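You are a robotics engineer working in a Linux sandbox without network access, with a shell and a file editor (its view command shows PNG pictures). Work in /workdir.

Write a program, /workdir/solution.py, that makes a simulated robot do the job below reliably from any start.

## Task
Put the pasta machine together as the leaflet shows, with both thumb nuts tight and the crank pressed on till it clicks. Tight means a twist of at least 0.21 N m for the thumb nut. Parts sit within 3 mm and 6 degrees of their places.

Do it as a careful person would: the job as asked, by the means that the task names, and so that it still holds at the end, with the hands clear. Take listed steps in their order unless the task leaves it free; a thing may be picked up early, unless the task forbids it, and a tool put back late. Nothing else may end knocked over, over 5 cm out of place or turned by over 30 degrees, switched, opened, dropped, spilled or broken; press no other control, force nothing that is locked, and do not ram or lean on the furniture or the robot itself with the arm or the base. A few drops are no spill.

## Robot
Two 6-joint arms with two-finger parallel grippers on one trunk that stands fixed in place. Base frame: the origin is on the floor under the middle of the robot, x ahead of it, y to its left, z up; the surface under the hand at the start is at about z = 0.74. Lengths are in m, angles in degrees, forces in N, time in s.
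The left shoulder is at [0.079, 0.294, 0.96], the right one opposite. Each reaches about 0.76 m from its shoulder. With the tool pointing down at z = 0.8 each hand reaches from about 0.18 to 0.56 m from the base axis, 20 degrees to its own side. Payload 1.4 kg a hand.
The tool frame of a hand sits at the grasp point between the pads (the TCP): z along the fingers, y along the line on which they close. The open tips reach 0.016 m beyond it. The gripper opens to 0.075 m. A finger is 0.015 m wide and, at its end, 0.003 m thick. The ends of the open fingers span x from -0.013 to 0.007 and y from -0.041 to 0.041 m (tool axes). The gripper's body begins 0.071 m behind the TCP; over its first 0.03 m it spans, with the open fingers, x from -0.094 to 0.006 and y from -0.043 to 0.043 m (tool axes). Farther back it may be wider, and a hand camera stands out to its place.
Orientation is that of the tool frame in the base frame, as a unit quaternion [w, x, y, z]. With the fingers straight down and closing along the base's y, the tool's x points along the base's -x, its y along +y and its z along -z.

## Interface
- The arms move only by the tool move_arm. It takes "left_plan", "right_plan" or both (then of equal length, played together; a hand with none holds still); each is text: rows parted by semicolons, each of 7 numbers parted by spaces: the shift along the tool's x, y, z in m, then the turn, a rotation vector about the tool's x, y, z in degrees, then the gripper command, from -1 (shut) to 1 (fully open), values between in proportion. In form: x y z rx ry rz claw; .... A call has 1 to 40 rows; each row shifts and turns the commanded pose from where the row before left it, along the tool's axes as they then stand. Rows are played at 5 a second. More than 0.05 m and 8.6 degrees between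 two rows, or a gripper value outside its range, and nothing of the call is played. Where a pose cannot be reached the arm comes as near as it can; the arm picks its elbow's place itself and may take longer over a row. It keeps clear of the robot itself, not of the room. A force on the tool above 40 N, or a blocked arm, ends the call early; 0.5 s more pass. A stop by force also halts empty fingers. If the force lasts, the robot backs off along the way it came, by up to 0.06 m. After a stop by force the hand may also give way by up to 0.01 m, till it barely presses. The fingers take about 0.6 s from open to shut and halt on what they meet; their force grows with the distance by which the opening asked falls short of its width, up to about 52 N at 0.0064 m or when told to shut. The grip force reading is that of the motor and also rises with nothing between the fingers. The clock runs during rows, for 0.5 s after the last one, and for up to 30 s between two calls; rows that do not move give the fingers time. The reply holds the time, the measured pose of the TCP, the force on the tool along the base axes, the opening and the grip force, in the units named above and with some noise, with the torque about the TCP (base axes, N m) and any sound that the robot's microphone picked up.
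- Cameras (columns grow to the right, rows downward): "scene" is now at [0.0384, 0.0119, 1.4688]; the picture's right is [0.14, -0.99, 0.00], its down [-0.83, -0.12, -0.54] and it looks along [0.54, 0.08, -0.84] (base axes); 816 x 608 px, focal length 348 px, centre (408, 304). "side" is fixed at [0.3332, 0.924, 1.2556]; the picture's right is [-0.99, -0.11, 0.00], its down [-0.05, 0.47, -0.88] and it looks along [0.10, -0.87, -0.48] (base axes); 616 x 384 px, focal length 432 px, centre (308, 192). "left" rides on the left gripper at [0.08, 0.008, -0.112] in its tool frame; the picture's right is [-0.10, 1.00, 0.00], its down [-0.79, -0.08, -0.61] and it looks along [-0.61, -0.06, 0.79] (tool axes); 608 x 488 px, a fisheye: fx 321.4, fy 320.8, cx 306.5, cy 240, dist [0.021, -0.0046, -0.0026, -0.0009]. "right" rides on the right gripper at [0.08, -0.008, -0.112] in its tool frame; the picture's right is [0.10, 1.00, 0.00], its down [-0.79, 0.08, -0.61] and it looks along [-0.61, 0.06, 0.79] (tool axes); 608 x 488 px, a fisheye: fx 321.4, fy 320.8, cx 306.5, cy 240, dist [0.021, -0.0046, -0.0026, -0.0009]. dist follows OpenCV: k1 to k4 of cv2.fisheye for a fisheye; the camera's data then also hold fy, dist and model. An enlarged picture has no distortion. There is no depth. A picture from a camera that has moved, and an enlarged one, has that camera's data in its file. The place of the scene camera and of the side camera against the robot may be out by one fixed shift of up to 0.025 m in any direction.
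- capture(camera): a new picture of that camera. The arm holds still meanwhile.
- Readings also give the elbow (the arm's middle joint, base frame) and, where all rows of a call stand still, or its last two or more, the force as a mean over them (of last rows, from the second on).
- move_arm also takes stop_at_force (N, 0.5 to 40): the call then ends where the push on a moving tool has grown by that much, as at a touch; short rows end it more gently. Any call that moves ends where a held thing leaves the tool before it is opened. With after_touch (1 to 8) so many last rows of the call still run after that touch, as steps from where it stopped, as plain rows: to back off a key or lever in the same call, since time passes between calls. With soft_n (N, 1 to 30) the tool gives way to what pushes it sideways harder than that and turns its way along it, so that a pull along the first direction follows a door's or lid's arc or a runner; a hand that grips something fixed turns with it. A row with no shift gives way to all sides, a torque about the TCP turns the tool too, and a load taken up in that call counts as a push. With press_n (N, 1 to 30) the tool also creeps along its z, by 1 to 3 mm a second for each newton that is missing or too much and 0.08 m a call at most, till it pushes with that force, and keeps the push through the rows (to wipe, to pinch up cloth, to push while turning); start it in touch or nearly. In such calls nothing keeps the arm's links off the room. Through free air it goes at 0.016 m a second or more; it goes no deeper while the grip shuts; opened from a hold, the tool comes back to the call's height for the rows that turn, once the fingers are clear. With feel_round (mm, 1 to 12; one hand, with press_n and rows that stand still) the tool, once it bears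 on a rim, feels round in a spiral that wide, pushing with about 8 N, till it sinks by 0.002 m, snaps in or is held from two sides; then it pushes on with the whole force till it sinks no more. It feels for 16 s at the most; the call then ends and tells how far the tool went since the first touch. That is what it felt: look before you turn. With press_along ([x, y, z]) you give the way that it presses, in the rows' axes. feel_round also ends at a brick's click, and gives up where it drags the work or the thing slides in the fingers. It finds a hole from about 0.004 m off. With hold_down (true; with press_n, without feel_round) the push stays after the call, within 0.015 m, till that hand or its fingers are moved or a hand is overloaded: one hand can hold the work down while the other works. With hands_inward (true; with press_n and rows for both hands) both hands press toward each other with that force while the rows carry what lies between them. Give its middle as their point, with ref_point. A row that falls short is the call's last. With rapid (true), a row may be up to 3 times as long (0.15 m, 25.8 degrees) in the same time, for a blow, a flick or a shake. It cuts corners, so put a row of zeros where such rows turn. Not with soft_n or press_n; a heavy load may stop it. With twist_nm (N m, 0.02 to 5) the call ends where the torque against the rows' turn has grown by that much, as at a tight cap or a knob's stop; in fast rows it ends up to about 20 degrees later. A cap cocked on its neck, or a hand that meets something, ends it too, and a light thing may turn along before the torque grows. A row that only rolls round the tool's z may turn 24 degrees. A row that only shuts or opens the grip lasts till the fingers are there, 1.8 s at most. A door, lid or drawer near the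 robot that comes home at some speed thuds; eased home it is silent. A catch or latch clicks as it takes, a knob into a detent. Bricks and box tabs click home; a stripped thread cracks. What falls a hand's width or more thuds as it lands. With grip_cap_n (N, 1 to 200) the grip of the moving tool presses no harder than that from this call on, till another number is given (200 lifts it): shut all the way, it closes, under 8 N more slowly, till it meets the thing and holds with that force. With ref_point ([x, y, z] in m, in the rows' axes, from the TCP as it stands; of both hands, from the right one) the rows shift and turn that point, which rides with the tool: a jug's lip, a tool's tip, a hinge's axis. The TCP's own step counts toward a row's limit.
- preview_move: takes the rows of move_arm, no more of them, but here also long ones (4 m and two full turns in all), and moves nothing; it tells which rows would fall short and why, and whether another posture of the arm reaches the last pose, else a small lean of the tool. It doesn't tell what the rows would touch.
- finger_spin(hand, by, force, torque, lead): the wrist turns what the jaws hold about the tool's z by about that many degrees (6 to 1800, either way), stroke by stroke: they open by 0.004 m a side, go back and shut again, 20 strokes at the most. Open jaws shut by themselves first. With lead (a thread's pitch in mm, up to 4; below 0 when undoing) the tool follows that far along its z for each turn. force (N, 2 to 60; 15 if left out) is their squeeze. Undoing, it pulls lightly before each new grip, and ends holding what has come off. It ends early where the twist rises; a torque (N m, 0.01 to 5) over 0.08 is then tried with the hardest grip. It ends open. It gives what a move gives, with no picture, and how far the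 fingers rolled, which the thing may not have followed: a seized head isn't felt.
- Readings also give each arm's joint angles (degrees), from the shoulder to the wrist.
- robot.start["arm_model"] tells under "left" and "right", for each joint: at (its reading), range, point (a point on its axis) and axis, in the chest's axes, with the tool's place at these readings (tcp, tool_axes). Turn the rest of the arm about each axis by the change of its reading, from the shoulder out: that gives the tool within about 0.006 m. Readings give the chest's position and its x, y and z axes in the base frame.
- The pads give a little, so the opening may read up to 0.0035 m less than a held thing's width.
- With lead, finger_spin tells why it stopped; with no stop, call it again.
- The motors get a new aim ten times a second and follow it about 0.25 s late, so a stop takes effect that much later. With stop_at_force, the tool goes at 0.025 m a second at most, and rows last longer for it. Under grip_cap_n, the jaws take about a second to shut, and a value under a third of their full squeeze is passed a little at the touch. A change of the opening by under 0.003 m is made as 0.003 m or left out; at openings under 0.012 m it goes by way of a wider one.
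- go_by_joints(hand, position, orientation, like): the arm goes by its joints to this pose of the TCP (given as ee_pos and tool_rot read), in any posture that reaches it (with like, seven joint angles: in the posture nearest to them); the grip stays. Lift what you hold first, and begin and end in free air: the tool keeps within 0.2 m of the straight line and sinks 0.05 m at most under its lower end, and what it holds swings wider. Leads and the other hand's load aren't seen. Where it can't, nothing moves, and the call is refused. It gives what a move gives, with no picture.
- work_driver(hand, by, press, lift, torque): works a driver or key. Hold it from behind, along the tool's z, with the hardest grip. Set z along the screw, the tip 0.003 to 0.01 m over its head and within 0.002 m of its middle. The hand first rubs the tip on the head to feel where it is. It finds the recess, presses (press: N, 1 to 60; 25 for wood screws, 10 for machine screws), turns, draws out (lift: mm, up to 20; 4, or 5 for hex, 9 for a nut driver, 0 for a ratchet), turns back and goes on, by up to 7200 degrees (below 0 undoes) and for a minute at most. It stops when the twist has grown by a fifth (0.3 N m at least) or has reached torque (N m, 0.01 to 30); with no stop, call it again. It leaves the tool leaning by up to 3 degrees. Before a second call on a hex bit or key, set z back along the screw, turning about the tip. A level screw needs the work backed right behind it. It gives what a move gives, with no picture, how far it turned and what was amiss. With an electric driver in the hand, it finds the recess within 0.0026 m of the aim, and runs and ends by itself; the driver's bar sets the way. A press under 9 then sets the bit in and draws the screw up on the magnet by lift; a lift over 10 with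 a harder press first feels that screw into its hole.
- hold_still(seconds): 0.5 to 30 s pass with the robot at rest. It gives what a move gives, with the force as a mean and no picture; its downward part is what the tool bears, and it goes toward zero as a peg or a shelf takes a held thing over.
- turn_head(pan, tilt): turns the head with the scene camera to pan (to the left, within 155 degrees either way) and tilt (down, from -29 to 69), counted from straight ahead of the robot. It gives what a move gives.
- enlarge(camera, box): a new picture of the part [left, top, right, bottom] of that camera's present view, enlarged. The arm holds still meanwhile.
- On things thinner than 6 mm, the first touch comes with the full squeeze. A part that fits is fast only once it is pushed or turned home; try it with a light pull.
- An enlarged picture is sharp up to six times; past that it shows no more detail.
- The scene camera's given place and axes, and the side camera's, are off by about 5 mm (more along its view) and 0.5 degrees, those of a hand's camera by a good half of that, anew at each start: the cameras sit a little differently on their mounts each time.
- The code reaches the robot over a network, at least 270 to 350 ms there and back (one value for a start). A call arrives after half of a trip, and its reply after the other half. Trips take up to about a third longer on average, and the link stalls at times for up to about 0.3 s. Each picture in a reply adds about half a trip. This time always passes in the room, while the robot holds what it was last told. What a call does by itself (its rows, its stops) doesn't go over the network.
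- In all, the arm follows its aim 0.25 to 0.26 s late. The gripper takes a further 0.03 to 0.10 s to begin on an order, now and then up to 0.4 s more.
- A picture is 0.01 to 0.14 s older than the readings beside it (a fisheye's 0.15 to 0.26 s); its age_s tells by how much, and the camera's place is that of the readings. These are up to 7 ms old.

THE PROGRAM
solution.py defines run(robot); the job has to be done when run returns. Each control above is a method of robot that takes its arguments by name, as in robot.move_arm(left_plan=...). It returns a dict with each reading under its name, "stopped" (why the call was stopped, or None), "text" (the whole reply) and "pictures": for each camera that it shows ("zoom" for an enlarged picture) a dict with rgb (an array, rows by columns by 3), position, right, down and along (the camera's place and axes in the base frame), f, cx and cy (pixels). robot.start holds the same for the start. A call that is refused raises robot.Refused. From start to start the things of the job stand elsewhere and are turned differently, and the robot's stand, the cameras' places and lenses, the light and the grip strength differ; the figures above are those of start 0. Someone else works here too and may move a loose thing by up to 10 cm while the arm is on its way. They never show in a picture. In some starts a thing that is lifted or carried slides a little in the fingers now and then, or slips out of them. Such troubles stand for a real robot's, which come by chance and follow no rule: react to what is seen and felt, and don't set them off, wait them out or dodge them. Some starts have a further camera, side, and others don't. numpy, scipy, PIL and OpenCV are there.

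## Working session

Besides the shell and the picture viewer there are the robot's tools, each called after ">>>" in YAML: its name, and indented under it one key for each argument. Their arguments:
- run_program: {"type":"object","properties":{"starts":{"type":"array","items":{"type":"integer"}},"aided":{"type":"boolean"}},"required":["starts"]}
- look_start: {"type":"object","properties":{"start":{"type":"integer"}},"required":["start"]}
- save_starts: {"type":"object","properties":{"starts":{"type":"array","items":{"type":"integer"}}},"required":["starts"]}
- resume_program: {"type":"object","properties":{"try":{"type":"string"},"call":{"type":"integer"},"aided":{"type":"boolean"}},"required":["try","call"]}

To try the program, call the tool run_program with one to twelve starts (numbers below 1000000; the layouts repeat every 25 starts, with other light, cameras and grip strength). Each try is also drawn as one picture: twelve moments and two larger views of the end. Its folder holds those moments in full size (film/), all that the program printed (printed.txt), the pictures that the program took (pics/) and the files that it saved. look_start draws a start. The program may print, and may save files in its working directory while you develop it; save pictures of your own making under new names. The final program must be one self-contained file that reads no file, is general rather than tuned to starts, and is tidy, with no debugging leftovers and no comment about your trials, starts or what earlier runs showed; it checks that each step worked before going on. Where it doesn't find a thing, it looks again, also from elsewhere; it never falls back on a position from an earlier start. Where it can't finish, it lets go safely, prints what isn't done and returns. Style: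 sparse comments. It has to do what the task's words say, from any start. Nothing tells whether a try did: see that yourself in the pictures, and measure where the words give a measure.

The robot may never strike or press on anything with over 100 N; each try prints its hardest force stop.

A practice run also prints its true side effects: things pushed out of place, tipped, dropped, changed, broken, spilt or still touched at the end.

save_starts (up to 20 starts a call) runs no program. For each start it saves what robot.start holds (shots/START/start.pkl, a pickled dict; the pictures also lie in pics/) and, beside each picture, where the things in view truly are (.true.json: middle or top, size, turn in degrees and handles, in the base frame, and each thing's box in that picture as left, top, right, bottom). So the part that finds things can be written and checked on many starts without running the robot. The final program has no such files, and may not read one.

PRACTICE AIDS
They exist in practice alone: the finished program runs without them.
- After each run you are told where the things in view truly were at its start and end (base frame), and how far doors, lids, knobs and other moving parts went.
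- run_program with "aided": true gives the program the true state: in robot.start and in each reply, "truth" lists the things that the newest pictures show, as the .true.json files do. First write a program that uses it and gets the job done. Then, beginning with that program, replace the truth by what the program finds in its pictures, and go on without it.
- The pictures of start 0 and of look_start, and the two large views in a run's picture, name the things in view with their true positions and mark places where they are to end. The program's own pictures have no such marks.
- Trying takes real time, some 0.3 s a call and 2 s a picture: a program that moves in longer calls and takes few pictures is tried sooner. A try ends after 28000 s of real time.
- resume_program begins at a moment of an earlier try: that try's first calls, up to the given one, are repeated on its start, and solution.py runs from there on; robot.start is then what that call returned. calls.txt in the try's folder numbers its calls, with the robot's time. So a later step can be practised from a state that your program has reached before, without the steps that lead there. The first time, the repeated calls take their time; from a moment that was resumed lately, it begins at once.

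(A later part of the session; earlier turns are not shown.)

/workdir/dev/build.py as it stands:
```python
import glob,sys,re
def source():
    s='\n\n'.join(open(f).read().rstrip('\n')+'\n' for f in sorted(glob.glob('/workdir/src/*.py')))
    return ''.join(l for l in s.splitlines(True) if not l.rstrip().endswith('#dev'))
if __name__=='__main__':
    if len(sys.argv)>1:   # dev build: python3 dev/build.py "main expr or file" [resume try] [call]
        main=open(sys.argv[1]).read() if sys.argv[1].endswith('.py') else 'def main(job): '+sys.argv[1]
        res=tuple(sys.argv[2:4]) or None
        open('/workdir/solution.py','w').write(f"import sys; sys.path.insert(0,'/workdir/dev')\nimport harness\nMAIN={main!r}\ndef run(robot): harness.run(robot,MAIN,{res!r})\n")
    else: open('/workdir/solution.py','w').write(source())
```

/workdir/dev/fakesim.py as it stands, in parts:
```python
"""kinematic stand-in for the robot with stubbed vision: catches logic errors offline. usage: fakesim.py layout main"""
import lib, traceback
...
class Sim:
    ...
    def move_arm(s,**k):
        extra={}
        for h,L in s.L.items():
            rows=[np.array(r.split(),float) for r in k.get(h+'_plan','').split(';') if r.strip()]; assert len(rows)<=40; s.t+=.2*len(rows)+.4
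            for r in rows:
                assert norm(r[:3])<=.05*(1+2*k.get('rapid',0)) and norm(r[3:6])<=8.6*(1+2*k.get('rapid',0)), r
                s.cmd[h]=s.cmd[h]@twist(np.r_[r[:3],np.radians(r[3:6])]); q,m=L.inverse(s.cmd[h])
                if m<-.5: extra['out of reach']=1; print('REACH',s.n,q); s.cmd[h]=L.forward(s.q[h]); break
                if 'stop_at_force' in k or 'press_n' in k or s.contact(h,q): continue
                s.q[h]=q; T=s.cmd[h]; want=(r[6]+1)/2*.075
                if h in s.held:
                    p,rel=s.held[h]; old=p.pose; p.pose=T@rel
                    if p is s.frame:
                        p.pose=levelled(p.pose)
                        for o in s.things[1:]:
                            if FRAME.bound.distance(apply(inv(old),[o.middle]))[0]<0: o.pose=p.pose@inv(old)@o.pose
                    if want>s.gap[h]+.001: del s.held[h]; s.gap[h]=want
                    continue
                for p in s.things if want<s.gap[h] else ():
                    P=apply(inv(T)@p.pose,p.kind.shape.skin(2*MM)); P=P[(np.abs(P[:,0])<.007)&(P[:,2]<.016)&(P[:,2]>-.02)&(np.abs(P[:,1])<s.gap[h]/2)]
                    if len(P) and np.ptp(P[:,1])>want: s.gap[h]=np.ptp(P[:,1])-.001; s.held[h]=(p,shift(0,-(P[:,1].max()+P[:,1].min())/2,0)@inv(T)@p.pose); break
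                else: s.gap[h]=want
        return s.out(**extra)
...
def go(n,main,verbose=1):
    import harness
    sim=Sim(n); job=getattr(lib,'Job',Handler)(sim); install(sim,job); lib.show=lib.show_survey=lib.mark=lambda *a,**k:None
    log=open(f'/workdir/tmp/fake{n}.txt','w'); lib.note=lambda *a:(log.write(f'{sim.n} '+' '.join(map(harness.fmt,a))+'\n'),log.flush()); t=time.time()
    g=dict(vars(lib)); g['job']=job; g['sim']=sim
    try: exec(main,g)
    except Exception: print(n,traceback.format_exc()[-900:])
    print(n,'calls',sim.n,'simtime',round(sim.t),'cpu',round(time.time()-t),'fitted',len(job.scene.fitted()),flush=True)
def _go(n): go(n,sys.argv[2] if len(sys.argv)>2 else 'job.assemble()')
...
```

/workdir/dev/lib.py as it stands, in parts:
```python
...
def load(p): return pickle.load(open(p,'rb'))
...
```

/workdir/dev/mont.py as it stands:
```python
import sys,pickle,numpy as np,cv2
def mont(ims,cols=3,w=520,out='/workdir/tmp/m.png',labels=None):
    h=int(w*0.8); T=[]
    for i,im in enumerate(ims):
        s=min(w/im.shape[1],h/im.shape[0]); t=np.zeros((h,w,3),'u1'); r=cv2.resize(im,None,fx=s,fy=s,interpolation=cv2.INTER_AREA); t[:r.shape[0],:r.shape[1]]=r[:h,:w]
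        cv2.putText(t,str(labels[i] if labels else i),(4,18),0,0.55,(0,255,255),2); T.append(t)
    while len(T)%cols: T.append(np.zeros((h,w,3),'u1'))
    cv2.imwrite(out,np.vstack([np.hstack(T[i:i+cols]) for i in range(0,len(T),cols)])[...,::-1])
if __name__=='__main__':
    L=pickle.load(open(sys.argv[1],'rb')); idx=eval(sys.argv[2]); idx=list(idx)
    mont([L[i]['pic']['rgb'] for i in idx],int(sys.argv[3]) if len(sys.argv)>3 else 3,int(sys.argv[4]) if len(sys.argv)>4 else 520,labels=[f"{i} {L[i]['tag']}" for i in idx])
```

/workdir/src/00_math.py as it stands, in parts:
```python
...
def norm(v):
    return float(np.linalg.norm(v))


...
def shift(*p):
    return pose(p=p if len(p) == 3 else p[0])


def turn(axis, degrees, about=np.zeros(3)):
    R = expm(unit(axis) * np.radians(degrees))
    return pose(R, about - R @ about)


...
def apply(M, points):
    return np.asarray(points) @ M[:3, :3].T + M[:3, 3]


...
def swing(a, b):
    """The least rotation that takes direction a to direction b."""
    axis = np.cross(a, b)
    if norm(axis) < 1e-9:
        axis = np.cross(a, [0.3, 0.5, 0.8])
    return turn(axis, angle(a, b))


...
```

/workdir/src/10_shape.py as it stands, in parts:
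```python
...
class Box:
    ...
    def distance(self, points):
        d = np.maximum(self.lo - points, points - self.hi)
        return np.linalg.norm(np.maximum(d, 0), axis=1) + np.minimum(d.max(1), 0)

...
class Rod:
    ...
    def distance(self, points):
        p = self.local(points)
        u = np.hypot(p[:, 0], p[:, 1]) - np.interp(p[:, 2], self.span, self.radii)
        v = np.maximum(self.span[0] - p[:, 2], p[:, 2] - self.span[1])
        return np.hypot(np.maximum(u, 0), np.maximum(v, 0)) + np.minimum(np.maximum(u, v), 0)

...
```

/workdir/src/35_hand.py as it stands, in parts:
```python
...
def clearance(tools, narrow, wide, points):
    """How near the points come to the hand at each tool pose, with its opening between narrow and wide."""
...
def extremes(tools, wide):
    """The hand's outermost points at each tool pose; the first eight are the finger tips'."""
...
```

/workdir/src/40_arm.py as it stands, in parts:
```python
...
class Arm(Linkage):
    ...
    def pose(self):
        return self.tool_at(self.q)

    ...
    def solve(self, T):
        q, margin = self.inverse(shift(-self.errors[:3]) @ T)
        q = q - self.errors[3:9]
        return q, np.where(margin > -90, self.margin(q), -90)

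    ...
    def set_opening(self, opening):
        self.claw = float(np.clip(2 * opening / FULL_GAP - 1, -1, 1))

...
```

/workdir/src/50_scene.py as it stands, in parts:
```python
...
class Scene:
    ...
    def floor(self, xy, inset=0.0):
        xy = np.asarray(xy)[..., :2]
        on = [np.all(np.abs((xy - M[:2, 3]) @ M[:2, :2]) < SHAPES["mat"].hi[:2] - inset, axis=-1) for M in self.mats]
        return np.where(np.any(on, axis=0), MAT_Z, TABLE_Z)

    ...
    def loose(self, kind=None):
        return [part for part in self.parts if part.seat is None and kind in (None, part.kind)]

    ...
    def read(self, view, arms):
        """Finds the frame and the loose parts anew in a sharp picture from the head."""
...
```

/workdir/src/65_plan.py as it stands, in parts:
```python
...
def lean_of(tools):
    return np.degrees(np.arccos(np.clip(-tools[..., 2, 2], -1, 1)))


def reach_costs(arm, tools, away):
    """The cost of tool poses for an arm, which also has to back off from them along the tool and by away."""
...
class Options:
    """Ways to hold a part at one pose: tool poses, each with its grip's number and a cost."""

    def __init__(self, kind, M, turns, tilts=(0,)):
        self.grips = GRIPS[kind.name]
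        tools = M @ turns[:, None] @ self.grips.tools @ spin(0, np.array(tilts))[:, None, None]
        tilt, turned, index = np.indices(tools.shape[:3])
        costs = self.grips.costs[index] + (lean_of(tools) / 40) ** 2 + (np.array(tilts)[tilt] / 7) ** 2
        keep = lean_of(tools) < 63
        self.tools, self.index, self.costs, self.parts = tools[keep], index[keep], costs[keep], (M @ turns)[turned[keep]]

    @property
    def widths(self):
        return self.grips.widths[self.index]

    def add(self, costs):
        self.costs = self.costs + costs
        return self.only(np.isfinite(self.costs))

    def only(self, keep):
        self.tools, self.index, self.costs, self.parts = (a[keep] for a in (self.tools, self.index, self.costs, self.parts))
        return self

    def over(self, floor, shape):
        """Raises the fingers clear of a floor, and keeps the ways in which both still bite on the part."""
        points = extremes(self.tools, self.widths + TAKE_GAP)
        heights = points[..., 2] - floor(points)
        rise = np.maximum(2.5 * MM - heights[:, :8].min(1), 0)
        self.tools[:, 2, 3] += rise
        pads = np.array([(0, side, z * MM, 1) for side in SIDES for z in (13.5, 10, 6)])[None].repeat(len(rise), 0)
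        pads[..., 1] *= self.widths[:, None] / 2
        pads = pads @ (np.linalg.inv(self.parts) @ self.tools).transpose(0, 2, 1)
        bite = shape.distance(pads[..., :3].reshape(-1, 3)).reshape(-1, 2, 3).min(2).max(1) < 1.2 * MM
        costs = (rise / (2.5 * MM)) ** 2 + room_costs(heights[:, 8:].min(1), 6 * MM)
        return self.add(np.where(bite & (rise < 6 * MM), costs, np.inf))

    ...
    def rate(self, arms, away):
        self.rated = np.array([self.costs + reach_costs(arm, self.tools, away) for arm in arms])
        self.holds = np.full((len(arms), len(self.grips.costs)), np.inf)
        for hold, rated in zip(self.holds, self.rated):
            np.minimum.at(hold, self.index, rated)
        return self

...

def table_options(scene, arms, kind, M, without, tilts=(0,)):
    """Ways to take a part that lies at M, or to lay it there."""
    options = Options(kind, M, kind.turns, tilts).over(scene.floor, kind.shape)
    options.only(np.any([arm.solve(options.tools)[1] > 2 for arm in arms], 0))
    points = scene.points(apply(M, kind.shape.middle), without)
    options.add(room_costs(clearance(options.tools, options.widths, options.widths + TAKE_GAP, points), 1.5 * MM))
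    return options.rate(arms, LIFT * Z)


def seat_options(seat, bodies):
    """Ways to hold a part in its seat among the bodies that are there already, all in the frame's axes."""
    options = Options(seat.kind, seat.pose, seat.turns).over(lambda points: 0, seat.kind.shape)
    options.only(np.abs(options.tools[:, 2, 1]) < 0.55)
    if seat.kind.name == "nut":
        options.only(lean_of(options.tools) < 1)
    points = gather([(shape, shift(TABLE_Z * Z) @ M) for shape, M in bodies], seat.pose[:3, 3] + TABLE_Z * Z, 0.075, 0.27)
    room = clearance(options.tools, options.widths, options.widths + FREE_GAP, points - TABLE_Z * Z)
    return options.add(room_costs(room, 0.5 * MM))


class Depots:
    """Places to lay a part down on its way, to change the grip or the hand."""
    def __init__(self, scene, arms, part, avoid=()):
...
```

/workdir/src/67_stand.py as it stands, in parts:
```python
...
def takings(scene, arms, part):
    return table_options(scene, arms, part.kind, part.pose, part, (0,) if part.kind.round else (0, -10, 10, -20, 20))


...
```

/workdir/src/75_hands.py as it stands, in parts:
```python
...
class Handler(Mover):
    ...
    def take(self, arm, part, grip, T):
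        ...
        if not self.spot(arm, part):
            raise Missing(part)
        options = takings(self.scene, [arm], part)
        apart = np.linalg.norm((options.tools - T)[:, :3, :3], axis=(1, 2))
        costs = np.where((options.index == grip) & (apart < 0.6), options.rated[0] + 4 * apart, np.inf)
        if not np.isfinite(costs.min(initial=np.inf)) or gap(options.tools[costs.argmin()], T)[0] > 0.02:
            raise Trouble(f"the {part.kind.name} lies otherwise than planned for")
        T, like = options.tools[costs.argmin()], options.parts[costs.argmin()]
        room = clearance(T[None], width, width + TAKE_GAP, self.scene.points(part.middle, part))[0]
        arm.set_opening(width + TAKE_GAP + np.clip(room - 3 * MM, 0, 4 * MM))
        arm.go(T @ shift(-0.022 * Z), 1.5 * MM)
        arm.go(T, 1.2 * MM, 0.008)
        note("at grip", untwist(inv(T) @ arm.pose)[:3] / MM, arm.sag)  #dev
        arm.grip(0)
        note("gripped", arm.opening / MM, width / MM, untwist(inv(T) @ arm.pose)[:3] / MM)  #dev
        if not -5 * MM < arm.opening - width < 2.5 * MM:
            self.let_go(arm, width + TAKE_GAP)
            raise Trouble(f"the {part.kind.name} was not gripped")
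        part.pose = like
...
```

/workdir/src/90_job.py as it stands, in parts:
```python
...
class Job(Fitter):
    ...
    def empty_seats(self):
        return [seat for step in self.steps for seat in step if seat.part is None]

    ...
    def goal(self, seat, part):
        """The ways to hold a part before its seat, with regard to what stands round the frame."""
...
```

```bash
cd /workdir/dev; python3 - <<'E'
p='fakesim.py'; s=open(p).read()
s=s.replace("    print(n,'calls'","    job.link.robot=None; pickle.dump(job,open(f'/workdir/tmp/fake{n}.pkl','wb'))\n    print(n,'calls'")
open(p,'w').write(s)
E
python3 fakesim.py "[0,5]" "job.prepare(); job.fit_steps()" | grep -v "^  "; python3 - <<'E'
from lib import *
job=load('../tmp/fake0.pkl'); sc=job.scene
k=sc.loose(KINDS['keeper'])[0]
print([(p.kind.name,round(norm(p.middle-k.middle),3)) for p in sc.loose()])
g=sc.loose(KINDS['guard'])[0]; sc.parts.remove(g)
o=Options(k.kind,k.pose,k.kind.turns,(0,-10,10,-20,20)).over(sc.floor,k.kind.shape); print(len(o.costs), np.isfinite(o.rate(job.arms,LIFT*Z).rated).sum(), takings(sc,job.arms,k).holds.min())
job=load('../tmp/fake5.pkl'); sc=job.scene; n=sc.loose(KINDS['nut'])[0]; print(n.pose, sc.frame)
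seat=job.empty_seats()[0]; print(job.goal(seat,n).holds, takings(sc,job.arms,n).holds.min(1), seat.options.index); d=Depots(sc,job.arms,n); print(len(d.poses)); print(d.holds.min(2))
E
```

```text
0 Traceback (most recent call last):
lib.Trouble: no way to fit the gear side keeper

0 calls 499 simtime 656 cpu 11 fitted 13
5 Traceback (most recent call last):
lib.Trouble: no way to fit the crank side nut

5 calls 584 simtime 765 cpu 15 fitted 15
[('guard', 0.125), ('feed table', 0.237), ('keeper', 0.0), ('crank', 0.204), ('nut', 0.266), ('nut', 0.641)]
216 0 inf
[[ 0.9999  0.0001 -0.0111  0.3634]
 [-0.0001  1.      0.0001 -0.3454]
 [ 0.0111 -0.0001  0.9999  0.7492]
 [ 0.      0.      0.      1.    ]] [[ 0.0137  0.9999  0.      0.4127]
 [-0.9999  0.0137  0.      0.0865]
 [ 0.      0.      1.      0.74  ]
 [ 0.      0.      0.      1.    ]]
[[3.4688 4.3731    inf    inf    inf    inf    inf    inf    inf    inf    inf    inf    inf    inf    inf    inf    inf    inf    inf    inf    inf    inf    inf
     inf    inf    inf    inf    inf    inf    inf    inf    inf    inf    inf    inf    inf    inf    inf    inf    inf    inf    inf    inf    inf    inf    inf
     inf    inf]
 [   inf    inf    inf    inf    inf    inf    inf    inf    inf    inf    inf    inf    inf    inf    inf    inf    inf    inf    inf    inf    inf    inf    inf
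     inf    inf    inf    inf    inf    inf    inf    inf    inf    inf    inf    inf    inf    inf    inf    inf    inf    inf    inf    inf    inf    inf    inf
     inf    inf]] [   inf 0.0003] [0 1 0 1 0 1 0 1 0 1 0 1 0 1 0 1 0 1 0 1 0 1 0 1 0 1 0 1 0 1 0 1 0 1 0 1 0 1 0 1 0 1 0 1 0 1 0 1]
400
[[    inf  0.3333]
 [    inf  0.3333]
 [    inf  0.8993]
 [    inf  2.1812]
 [ 2.1812  0.3333]
 [    inf  0.8535]
 [    inf  4.9737]
 [ 2.2814  0.8993]
 [    inf  2.1812]
 [    inf     inf]
 [ 2.1812  0.8994]
 [ 2.7395  2.4879]
 [    inf     inf]
 [ 0.8993  2.1812]
 [ 2.1812     inf]
 [ 5.8384     inf]
 [    inf 12.3333]
 [19.9965 12.3333]
 [    inf 12.4848]
 [    inf 14.2044]
 [13.7517 12.3333]
 [    inf 12.4848]
 [    inf 14.3264]
 [16.1993 12.4848]
 [    inf 13.3635]
 [    inf     inf]
 [13.5688 13.5254]
 [    inf 17.2973]
 [    inf     inf]
 [13.5762     inf]
 [14.7488     inf]
 [12.7726 18.6705]
 [    inf 12.3333]
 [19.2065 12.3333]
 [    inf 12.4848]
 [    inf 14.2044]
 [13.6042 12.3333]
 [    inf 12.4848]
 [    inf 14.2044]
 [    inf 16.9532]
 [16.1991 12.4848]
 [18.6043 14.2044]
 [    inf     inf]
 [13.5384 13.6227]
 [17.2412     inf]
 [    inf     inf]
 [13.516  14.6017]
 [16.1991     inf]
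 [    inf 12.3333]
 [    inf 12.3333]
 [    inf 13.5254]
 [    inf 12.4881]
 [13.6599 12.3333]
 [    inf 14.0951]
 [16.9493 12.7424]
 [    inf 14.6548]
 [16.7843 14.2525]
 [    inf     inf]
 [13.5254 14.2044]
 [17.7404     inf]
 [13.5257     inf]
 [    inf     inf]
 [12.8958     inf]
 [13.9642     inf]
 [    inf 12.3333]
 [17.8199 12.3333]
 [    inf 13.3273]
 [13.6752 12.3333]
 [    inf 12.8958]
 [    inf 13.6553]
 [17.3245 13.4778]
 [    inf 17.6765]
 [16.7692 14.9872]
 [    inf     inf]
 [13.5659 13.9757]
 [17.0737     inf]
 [13.5732 16.5812]
 [14.5925     inf]
 [12.8958     inf]
 [13.5254     inf]
 [    inf 12.3333]
 [    inf 13.5254]
 [16.5627 12.3333]
 [    inf 12.8958]
 [13.6837 12.3333]
 [    inf 13.5254]
 [    inf 13.5254]
 [    inf 16.964 ]
 [13.6042 13.5254]
 [    inf 16.6544]
 [    inf     inf]
 [13.6042 15.3904]
 [14.4507     inf]
 [12.8958 16.0227]
 [13.6042     inf]
 [17.3373     inf]
 [    inf 12.3333]
 [    inf 12.3333]
 [    inf 12.8958]
 [16.1991 12.3333]
 [    inf 12.8958]
 [    inf 13.6042]
 [    inf 17.6319]
 [16.3139 12.8983]
 [    inf 14.8606]
 [13.6042 13.5254]
 [    inf     inf]
 [13.6886 16.3993]
 [12.8958 14.5317]
 [    inf     inf]
 [13.6042     inf]
 [12.8958     inf]
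 [    inf 12.3333]
 [    inf 12.3333]
 [    inf 12.8958]
 [    inf 13.6042]
 [16.9444 12.3333]
 [    inf 12.8958]
 [    inf 16.0697]
 [16.2318 12.8958]
 [19.417  13.6042]
 [    inf     inf]
 [13.6042 13.3019]
 [14.5892 16.1991]
 [    inf     inf]
 [12.8958 13.6042]
 [13.6042 19.2962]
 [16.4865     inf]
 [    inf 12.3333]
 [    inf 12.3333]
 [    inf 12.8958]
 [15.2213 12.3333]
 [    inf 12.8958]
 [    inf 13.6042]
 [19.8716 12.8958]
 [    inf 13.6042]
 [    inf     inf]
 [17.0683 13.6042]
 [13.5254 13.5919]
 [    inf     inf]
 [13.6459 16.5682]
 [    inf     inf]
 [12.8958 15.4751]
 [13.7325     inf]
 [    inf 12.3333]
 [    inf 12.3333]
 [    inf 12.8958]
 [    inf 13.5515]
 [15.2187 12.3333]
 [    inf 12.8958]
 [    inf 15.5906]
 [15.5178 12.8958]
 [    inf 13.6042]
 [    inf     inf]
 [14.3803 12.9142]
 [17.1159 13.869 ]
 [    inf     inf]
 [13.5254 13.6042]
 [14.2429     inf]
 [    inf     inf]
 [    inf 12.3333]
 [    inf 12.3333]
 [    inf 12.8958]
 [    inf 13.5272]
 [15.0323 12.3333]
 [    inf 12.8958]
 [    inf 16.0861]
 [14.8059 12.8958]
 [    inf 13.6042]
 [    inf     inf]
 [14.2044 13.2369]
 [16.2034 16.3929]
 [    inf     inf]
 [12.978  13.6042]
 [15.7998     inf]
 [13.0671 16.4998]
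 [    inf 12.3333]
 [    inf 12.3333]
 [    inf 12.6961]
 [    inf 13.5254]
 [14.6543 12.3333]
 [    inf 12.8958]
 [    inf 16.1991]
 [14.6865 12.8958]
 [    inf 13.6042]
 [    inf     inf]
 [14.2044 13.5254]
 [    inf 17.0202]
 [14.2044 15.6769]
 [    inf     inf]
 [14.2604     inf]
 [12.4848 15.2754]
 [    inf 12.3333]
 [    inf 12.3333]
 [    inf 12.4848]
 [    inf 14.2411]
 [14.6959 12.3333]
 [    inf 12.6095]
 [    inf 13.7455]
 [    inf 16.4311]
 [15.7265 12.8958]
 [    inf 13.8815]
 [    inf     inf]
 [14.216  13.5254]
 [    inf     inf]
 [14.2044 16.2953]
 [    inf     inf]
 [14.3832     inf]
 [    inf 12.3333]
 [18.583  12.3333]
 [    inf 12.4848]
 [    inf 14.2044]
 [13.651  12.3333]
 [    inf 12.4848]
 [    inf 14.2044]
 [    inf 14.3315]
 [16.3444 12.6315]
 [    inf     inf]
 [19.7109 13.651 ]
 [    inf     inf]
 [13.5254 13.6125]
 [    inf     inf]
 [14.1292     inf]
 [12.9981 17.8159]
 [    inf 12.3333]
 [17.967  12.3333]
 [    inf 12.4848]
 [    inf 14.2044]
 [13.6042 12.3333]
 [    inf 12.4848]
 [    inf 16.8855]
 [16.08   12.4848]
 [17.8521 14.2044]
 [    inf     inf]
 [13.5254 13.6485]
 [16.922      inf]
 [    inf     inf]
 [13.3256 14.6878]
 [16.1744     inf]
 [    inf     inf]
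 [    inf 12.3333]
 [    inf 12.3333]
 [    inf 12.4877]
 [    inf 13.7179]
 [13.6042 12.3333]
 [    inf 12.4848]
 [    inf 15.3378]
 [13.7008 12.4848]
 [16.583  14.2044]
 [    inf     inf]
 [13.5254 14.2044]
 [16.2016     inf]
 [    inf     inf]
 [12.9096 14.2049]
 [14.3068     inf]
 [19.0565     inf]
 [    inf 12.3333]
 [18.2183 12.3333]
 [    inf 12.8958]
 [    inf 13.5425]
 [13.6042 12.3333]
 [    inf 12.8958]
 [    inf     inf]
 [13.6975 13.0298]
 [    inf 16.0672]
 [    inf     inf]
 [13.6042 12.884 ]
 [14.9962 16.2941]
 [    inf     inf]
 [12.8958 14.2044]
 [13.6042     inf]
 [17.1767     inf]
 [    inf 12.3333]
 [17.1466 12.3333]
 [    inf 12.8958]
 [    inf 13.5254]
 [13.9499 12.3333]
 [    inf 12.8958]
 [    inf 17.3864]
 [13.7019 12.936 ]
 [20.1013 14.7234]
 [    inf     inf]
 [13.6042 13.5254]
 [13.6042 19.578 ]
 [    inf     inf]
 [12.8958 13.9838]
 [13.6042     inf]
 [17.2056     inf]
 [    inf 12.3333]
 [20.1031 12.3333]
 [    inf 12.8958]
 [16.1991 12.3333]
 [    inf 12.8958]
 [    inf 13.5406]
 [15.9028 12.8958]
 [    inf 13.8793]
 [    inf     inf]
 [14.3603 13.8389]
 [13.1507 13.5254]
 [17.5368     inf]
 [13.6042 18.2534]
 [    inf     inf]
 [12.8958 17.6717]
 [13.6042     inf]
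 [    inf 12.3333]
 [    inf 12.3333]
 [    inf 12.8958]
 [    inf 13.6042]
 [16.7319 12.3333]
 [    inf 12.8958]
 [    inf 16.8506]
 [16.1994 12.8958]
 [    inf 13.6042]
 [    inf     inf]
 [13.5672 13.0751]
 [16.2236 16.1991]
 [    inf     inf]
 [12.8958 13.5459]
 [13.6042 18.8807]
 [15.6225     inf]
 [    inf 12.3333]
 [    inf 12.3333]
 [    inf 12.8958]
 [    inf 12.8958]
 [15.1001 12.3333]
 [    inf 13.6042]
 [    inf 12.8958]
 [    inf 13.6042]
 [18.1619 13.6042]
 [    inf     inf]
 [13.5254 13.2814]
 [17.6849     inf]
 [13.5254 14.3275]
 [19.4365     inf]
 [12.8958 16.2236]
 [13.6042     inf]
 [    inf 12.3333]
 [    inf 13.5168]
 [    inf 12.3333]
 [    inf 12.8958]
 [    inf 13.5254]
 [14.2044 12.3333]
 [    inf 12.9205]
 [    inf 13.911 ]
 [14.0463 12.8958]
 [    inf 13.6042]
 [    inf     inf]
 [14.6681 13.6042]
 [17.9483     inf]
 [13.0671 13.6042]
 [13.5257     inf]
 [19.8293     inf]
 [    inf 12.3333]
 [    inf 12.3333]
 [    inf 12.986 ]
 [    inf 12.8958]
 [    inf 13.5254]
 [14.2044 12.3333]
 [    inf 16.9459]
 [    inf 12.8958]
 [    inf 13.6042]
 [14.2044 12.9073]
 [    inf     inf]
 [14.5888 13.9703]
 [12.7008 13.6042]
 [    inf     inf]
 [14.1162     inf]
 [12.9567 14.2805]
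 [    inf 12.3333]
 [    inf 12.3333]
 [    inf 13.0671]
 [    inf 13.5621]
 [14.784  12.3333]
 [    inf 12.8958]
 [    inf 19.3123]
 [    inf 12.8987]
 [    inf 14.7024]
 [14.2044 13.2812]
 [    inf     inf]
 [15.3744 16.1991]
 [13.0239 13.6042]
 [    inf     inf]
 [14.2044     inf]
 [12.4848 15.7945]
 [    inf 12.3333]
 [    inf 12.3333]
 [    inf 12.4848]
 [    inf 14.1827]
 [15.1781 12.3333]
 [    inf 12.5375]
 [    inf 13.685 ]
 [    inf 16.2178]
 [16.1745 12.8958]
 [17.6163 13.5254]
 [    inf     inf]
 [14.2044 13.5254]
 [    inf 17.073 ]
 [    inf     inf]
 [14.2044 16.376 ]
 [15.4022     inf]]
```

```bash
cd /workdir/dev; python3 - <<'E'
from lib import *
job=load('../tmp/fake0.pkl'); sc=job.scene
k=sc.loose(KINDS['keeper'])[0]; shape=k.kind.shape
o=Options(k.kind,k.pose,k.kind.turns,(0,-10,10,-20,20)); o.only(np.isfinite(reach_costs(job.arms[1],o.tools,LIFT*Z)))
points = extremes(o.tools, o.widths + TAKE_GAP); h = points[..., 2] - sc.floor(points)
rise=np.maximum(2.5*MM-h[:,:8].min(1),0); print(np.sort(rise)[:10]*1e3, h[:,8:].min(1).max())
i=rise.argmin(); T=shift(0,0,rise[i])@o.tools[i]; P=apply(inv(o.parts[i])@T,[(0,s*o.widths[i]/2,z*MM) for s in SIDES for z in(13.5,10,6)]); print(P*1e3, shape.distance(P)*1e3)
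a=job.arms[1]
for z in (.76,.8,.85,.9,.93,.96):
    out=[]
    for lean in (0,5,10,20,30,45):
        rs=np.arange(.2,.8,.005); T=np.array([pose(turn(Y,180-lean),(a.base[0]+r,a.base[1],z)) for r in rs]); m=a.solve(T)[1]; out.append(round(rs[m>3].max(),3))
    print(z,out)
print(a.low,a.high)
E
```

```text
[0.     0.     2.8008 2.8767 3.6074 3.8545 3.9304 3.937  4.0062 4.0129] 0.057307210977289746
[[-17.3031 -33.9272   6.0728]
 [-16.1061 -31.6016   8.3984]
 [-14.738  -28.9437  11.0563]
 [  8.0686 -40.457   -0.457 ]
 [  9.2656 -38.1314   1.8686]
 [ 10.6337 -35.4735   4.5265]] [ 3.8031  2.6061  1.6274  0.457  -1.8686 -2.8663]
0.76 [np.float64(0.485), np.float64(0.505), np.float64(0.525), np.float64(0.57), np.float64(0.61), np.float64(0.665)]
0.8 [np.float64(0.48), np.float64(0.5), np.float64(0.52), np.float64(0.565), np.float64(0.605), np.float64(0.665)]
0.85 [np.float64(0.47), np.float64(0.49), np.float64(0.51), np.float64(0.55), np.float64(0.595), np.float64(0.66)]
0.9 [np.float64(0.445), np.float64(0.47), np.float64(0.495), np.float64(0.535), np.float64(0.58), np.float64(0.65)]
0.93 [np.float64(0.425), np.float64(0.455), np.float64(0.48), np.float64(0.525), np.float64(0.57), np.float64(0.64)]
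0.96 [np.float64(0.395), np.float64(0.43), np.float64(0.46), np.float64(0.51), np.float64(0.555), np.float64(0.625)]
[-148.  -88.  -88.  -88.  -88. -118.] [173. 118.  85.  88.  88. 118.]
```

```bash
cd /workdir; python3 - <<'E'
p='src/65_plan.py'; s=open(p).read()
i=s.index("    def __init__(self, kind, M, turns, tilts=(0,)):"); j=s.index("    @property\n    def widths")
s=s[:i]+'''    def __init__(self, kind, M, turns, askew=False):
        self.grips, variants, extras = GRIPS[kind.name], [], []
        square = M @ turns[:, None] @ self.grips.tools @ shift(0.01 * Z)
        for tilt, yaw in itertools.product((0, -10, 10), (0, -12, 12, -24, 24)) if askew else [(0, 0)]:
            tools = square @ turn(X, tilt)
            tools[..., :3, :3] = turn(Z, yaw)[:3, :3] @ tools[..., :3, :3]
            variants.append(tools @ shift(-0.01 * Z))
            extras.append((tilt / 7) ** 2 + (yaw / 10) ** 2)
        tools = np.array(variants)
        variant, turned, index = np.indices(tools.shape[:3])
        costs = self.grips.costs[index] + (lean_of(tools) / 40) ** 2 + np.array(extras)[variant]
        keep = lean_of(tools) < 63
        self.tools, self.index, self.costs, self.parts = tools[keep], index[keep], costs[keep], (M @ turns)[turned[keep]]

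'''+s[j:]
s=s.replace("pads[..., 1] *= self.widths[:, None] / 2","pads[..., 1] *= self.widths[:, None] / 2 - 3 * MM")
s=s.replace(".min(2).max(1) < 1.2 * MM",".min(2).max(1) < 0.3 * MM")
s=s.replace("def table_options(scene, arms, kind, M, without, tilts=(0,)):","def table_options(scene, arms, kind, M, without, askew=False):")
s=s.replace("Options(kind, M, kind.turns, tilts).over","Options(kind, M, kind.turns, askew).over")
s=s.replace('''    if seat.kind.name == "nut":
        options.only(lean_of(options.tools) < 1)
''','''    if seat.kind.name == "nut":
        options.add((lean_of(options.tools) / 20) ** 2)
''')
open(p,'w').write(s)
p='src/67_stand.py'; s=open(p).read()
s=s.replace('''    return table_options(scene, arms, part.kind, part.pose, part, (0,) if part.kind.round else (0, -10, 10, -20, 20))''','''    return table_options(scene, arms, part.kind, part.pose, part, not part.kind.round)''')
open(p,'w').write(s)
p='src/75_hands.py'; s=open(p).read()
s=s.replace('''        room = clearance(T[None], width, width + TAKE_GAP, self.scene.points(part.middle, part))[0]
        arm.set_opening(width + TAKE_GAP + np.clip(room - 3 * MM, 0, 4 * MM))
''','''        openings = np.minimum(width + TAKE_GAP + np.arange(0, 15, 2) * MM, FULL_GAP)
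        tools, skin = np.array([T] * len(openings)), apply(part.pose, part.kind.shape.skin(2 * MM))
        rooms = [clearance(tools, openings, openings, points) for points in (skin, self.scene.points(part.middle, part))]
        arm.set_opening(openings[np.argmax(np.minimum(np.min(rooms, 0), 6 * MM))])
''')
open(p,'w').write(s)
E
cd dev; time python3 fakesim.py "[0,5]" "job.prepare(); job.fit_steps()" | grep -v "^  "; grep -h "plan\|aside" ../tmp/fake[05].txt | grep -v "roller\| gear \[\|block"; cd ..; python3 dev/build.py "job.survey(); job.fit_steps(6)" 021_start0 395
```

```text
0 Traceback (most recent call last):
lib.Trouble: the block was not gripped

0 calls 411 simtime 544 cpu 10 fitted 11
5 Traceback (most recent call last):
lib.Trouble: the block was not gripped

5 calls 372 simtime 508 cpu 10 fitted 10
real	0m12.665s
user	0m23.508s
sys	0m0.187s
```

```bash
cd /workdir/dev; python3 - <<'E'
p='fakesim.py'; s=open(p).read()
s=s.replace("""                    P=apply(inv(T)@p.pose,p.kind.shape.skin(2*MM));""","""                    if p is not s.frame and not p.kind.round and p.kind.shape.bound.distance(apply(inv(p.pose),[apply(T,[0,0,.01])]))[0]<.004:
                        ax=[a for a in (*p.pose[:3,:2].T,*-p.pose[:3,:2].T)]; a=max(ax,key=lambda a:a@T[:3,1]); c=apply(T,[0,0,.01]); p.pose=shift(c)@swing(a,T[:3,1])@shift(-c)@p.pose
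                    P=apply(inv(T)@p.pose,p.kind.shape.skin(2*MM));""")
open(p,'w').write(s)
E
time python3 fakesim.py "[0,5]" "job.prepare(); job.fit_steps()" | grep -v "^  "; grep -h "plan\|aside" ../tmp/fake[05].txt | grep -v "roller\| gear \["
```

```text
0 Traceback (most recent call last):
lib.Trouble: the crank was not gripped

0 calls 614 simtime 801 cpu 15 fitted 18
5 Traceback (most recent call last):
lib.Trouble: the crank was not gripped

5 calls 656 simtime 901 cpu 23 fitted 18
325 plan back crank side block [0.35 -0.10 0.75] 1.69 (0 1) False
351 plan back gear side block [0.41 -0.16 0.76] 1.92 (1 141) False
376 plan front gear side block [0.34 -0.20 0.76] 2.79 (1 138) False
400 plan front crank side block [0.56 -0.27 0.76] 8.08 (1 136) False
426 plan gear side keeper [0.61 -0.12 0.76] 2.09 (1 44) False
452 aside guard 4.31 (1 4)
472 plan crank side keeper [0.67 -0.32 0.76] 9.63 (1 57) False
498 plan crank side nut [0.37 0.24 0.75] 1.93 (0 3) False
526 plan gear side nut [0.42 -0.24 0.76] 2.26 (1 46) False
551 plan feed table [0.48 -0.18 0.76] 1.12 (1 32) False
577 plan guard [0.57 -0.19 0.82] 1.30 (1 4) False
603 plan crank [0.47 -0.32 0.76] 3.10 (1 2) False
308 plan back gear side block [0.45 -0.25 0.76] 1.91 (1 141) False
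335 plan front gear side block [0.38 -0.17 0.76] 2.76 (1 138) False
361 plan front crank side block [0.41 -0.09 0.75] 24.66 (0 16) True
377 plan front crank side block [0.42 0.31 0.76] 6.91 (0 62) False
403 plan back crank side block [0.63 -0.12 0.75] 35.98 (1 22) True
421 plan back crank side block [0.42 -0.21 0.76] 19.34 (0 10) True
440 plan back crank side block [0.41 0.31 0.76] 6.91 (0 62) False
464 plan gear side keeper [0.64 -0.19 0.76] 1.34 (1 44) False
495 plan crank side keeper [0.63 -0.25 0.76] 17.29 (1 45) True
511 plan crank side keeper [0.42 -0.23 0.76] 4.95 (0 56) False
540 plan crank side nut [0.39 0.23 0.75] 2.24 (0 3) False
567 plan gear side nut [0.36 -0.35 0.76] 3.33 (1 46) False
596 plan feed table [0.52 -0.21 0.76] 0.94 (1 32) False
624 plan guard [0.64 -0.35 0.83] 11.26 (1 2) False
646 plan crank [0.49 -0.35 0.76] 15.93 (1 3) True
real	0m26.510s
user	0m42.761s
sys	0m0.743s
```

>>> resume_program:
  try: "021_start0"
  call: 395

```text
start 0: the program ran to its end; ended at 715 s after 26 calls; force stops 0; side effects: pm bar0 is still touched; picture: runs/022_start0/film.png
truly, at the start (base frame, m): pasta machine frame middle [0.523, 0.063, 0.823], turned -84.0 degrees; drive roller middle [0.452, 0.382, 0.769], turned 1.0 degrees; smooth roller middle [0.514, 0.39, 0.769], turned 1.0 degrees; grooved roller middle [0.576, 0.391, 0.769], turned 1.0 degrees; grooved roller middle [0.638, 0.392, 0.769], turned 1.0 degrees; gear middle [0.372, 0.493, 0.764], turned 1.0 degrees; gear middle [0.373, 0.441, 0.764], turned 1.0 degrees; gear middle [0.374, 0.389, 0.764], turned 1.0 degrees; gear middle [0.375, 0.337, 0.764], turned 1.0 degrees; bearing block middle [0.562, -0.267, 0.763], turned -104.0 degrees; bearing block middle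 [0.412, -0.158, 0.763], turned 140.0 degrees; bearing block middle [0.34, -0.199, 0.763], turned 123.0 degrees; bearing block middle [0.35, -0.097, 0.754], turned 16.0 degrees; keeper bar middle [0.611, -0.121, 0.756], turned -117.0 degrees; keeper bar middle [0.674, -0.321, 0.756], turned 156.0 degrees; feed table middle [0.482, -0.18, 0.763], turned -90.0 degrees
truly, at the end (base frame, m): pasta machine frame middle [0.429, 0.077, 0.823], turned -106.0 degrees; drive roller middle [0.44, 0.051, 0.82], turned -16.0 degrees; smooth roller middle [0.441, 0.057, 0.851], turned 164.0 degrees; grooved roller middle [0.372, 0.077, 0.82], turned -16.0 degrees; grooved roller middle [0.372, 0.077, 0.851], turned -16.0 degrees; gear middle [0.463, 0.134, 0.85], turned -16.0 degrees; gear middle [0.394, 0.154, 0.85], turned -16.0 degrees; gear middle [0.463, 0.134, 0.82], turned -16.0 degrees; gear middle [0.394, 0.153, 0.82], turned -16.0 degrees; bearing block middle [0.46, 0.122, 0.872], turned -106.0 degrees; bearing block middle [0.354, 0.014, 0.872], turned 74.0 degrees; bearing block middle [0.391, 0.141, 0.872], turned -106.0 degrees; keeper bar middle [0.389, 0.004, 0.916], turned -106.0 degrees; keeper bar middle [0.674, -0.321, 0.756], turned 156.0 degrees; feed table middle [0.482, -0.18, 0.763], turned -90.0 degrees; gear guard middle [0.603, -0.369, 0.82], turned -2.0 degrees
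", line 85, in fit_steps
    self.advance([seat for seat in step if seat.part is None])
    ~~~~~~~~~~~~^^^^^^^^^^^^^^^^^^^^^^^^^^^^^^^^^^^^^^^^^^^^^^
  File "/workdir/src/90_job.py", line 53, in advance
    return self.carry(part, start, leg, seat, goal)
           ~~~~~~~~~~^^^^^^^^^^^^^^^^^^^^^^^^^^^^^^
  File "/workdir/src/90_job.py", line 37, in carry
    self.mount(arm, seat, goal.best(leg.hold))
    ~~~~~~~~~~^^^^^^^^^^^^^^^^^^^^^^^^^^^^^^^^
  File "/workdir/src/80_fit.py", line 83, in mount
    approach.look(3 * MM)
    ~~~~~~~~~~~~~^^^^^^^^
  File "/workdir/src/80_fit.py", line 38, in look
    raise Trouble("the frame is not where it was")
lib.Trouble: the frame is not where it was
```

```bash
cd /workdir; cat runs/022*/log.txt | grep -v "MARK hover\|MARK taken\|lifted\|at grip" | cut -c1-150
```

```text
403 SURVEY [425.30 79.44] -105.68 guar0.58 feed0.82 keep0.69 keep0.46 cran0.41 nut0.55 nut0.52
403 plan crank side keeper [0.61 -0.12 0.76] 2.54 (1 58) False
405 SEE spot keeper 0.49 0.50 [-0.23 0.47 -4.46] 1.11
411 gripped 26.00 27.00 [-0.11 -0.38 -0.52]
417 SEE held keeper 0.49 [-1.08 1.49 2.69] [-0.02 -0.48 -0.18]
417 SEE aim 0.62 [-0.36 2.21 1.19] [0.11 0.62 0.44]
420 hover 27.82 [0.02 -0.99 0.00] [-0.16 0.33 -0.51 -0.13 -0.14 0.07]
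421 SEE held keeper 0.52 [-0.15 0.04 0.07] [-0.04 0.04 0.06]
421 SEE aim 0 [0.00 0.00 0.00] [0.00 0.00 0.00]
421 Traceback (most recent call last):
  File "/workdir/dev/harness.py", line 48, in run
    try: g['main'](job)
         ~~~~~~~~~^^^^^
  File "<string>", line 1, in main
  File "/workdir/src/90_job.py", line 85, in fit_steps
    self.advance([seat for seat in step if seat.part is None])
    ~~~~~~~~~~~~^^^^^^^^^^^^^^^^^^^^^^^^^^^^^^^^^^^^^^^^^^^^^^
  File "/workdir/src/90_job.py", line 53, in advance
    return self.carry(part, start, leg, seat, goal)
           ~~~~~~~~~~^^^^^^^^^^^^^^^^^^^^^^^^^^^^^^
  File "/workdir/src/90_job.py", line 37, in carry
    self.mount(arm, seat, goal.best(leg.hold))
    ~~~~~~~~~~^^^^^^^^^^^^^^^^^^^^^^^^^^^^^^^^
  File "/workdir/src/80_fit.py", line 83, in mount
    approach.look(3 * MM)
    ~~~~~~~~~~~~~^^^^^^^^
  File "/workdir/src/80_fit.py", line 38, in look
    raise Trouble("the frame is not where it was")
lib.Trouble: the frame is not where it was

421 MARK end t=714 real=309 cpu=10
421 mem 270
```

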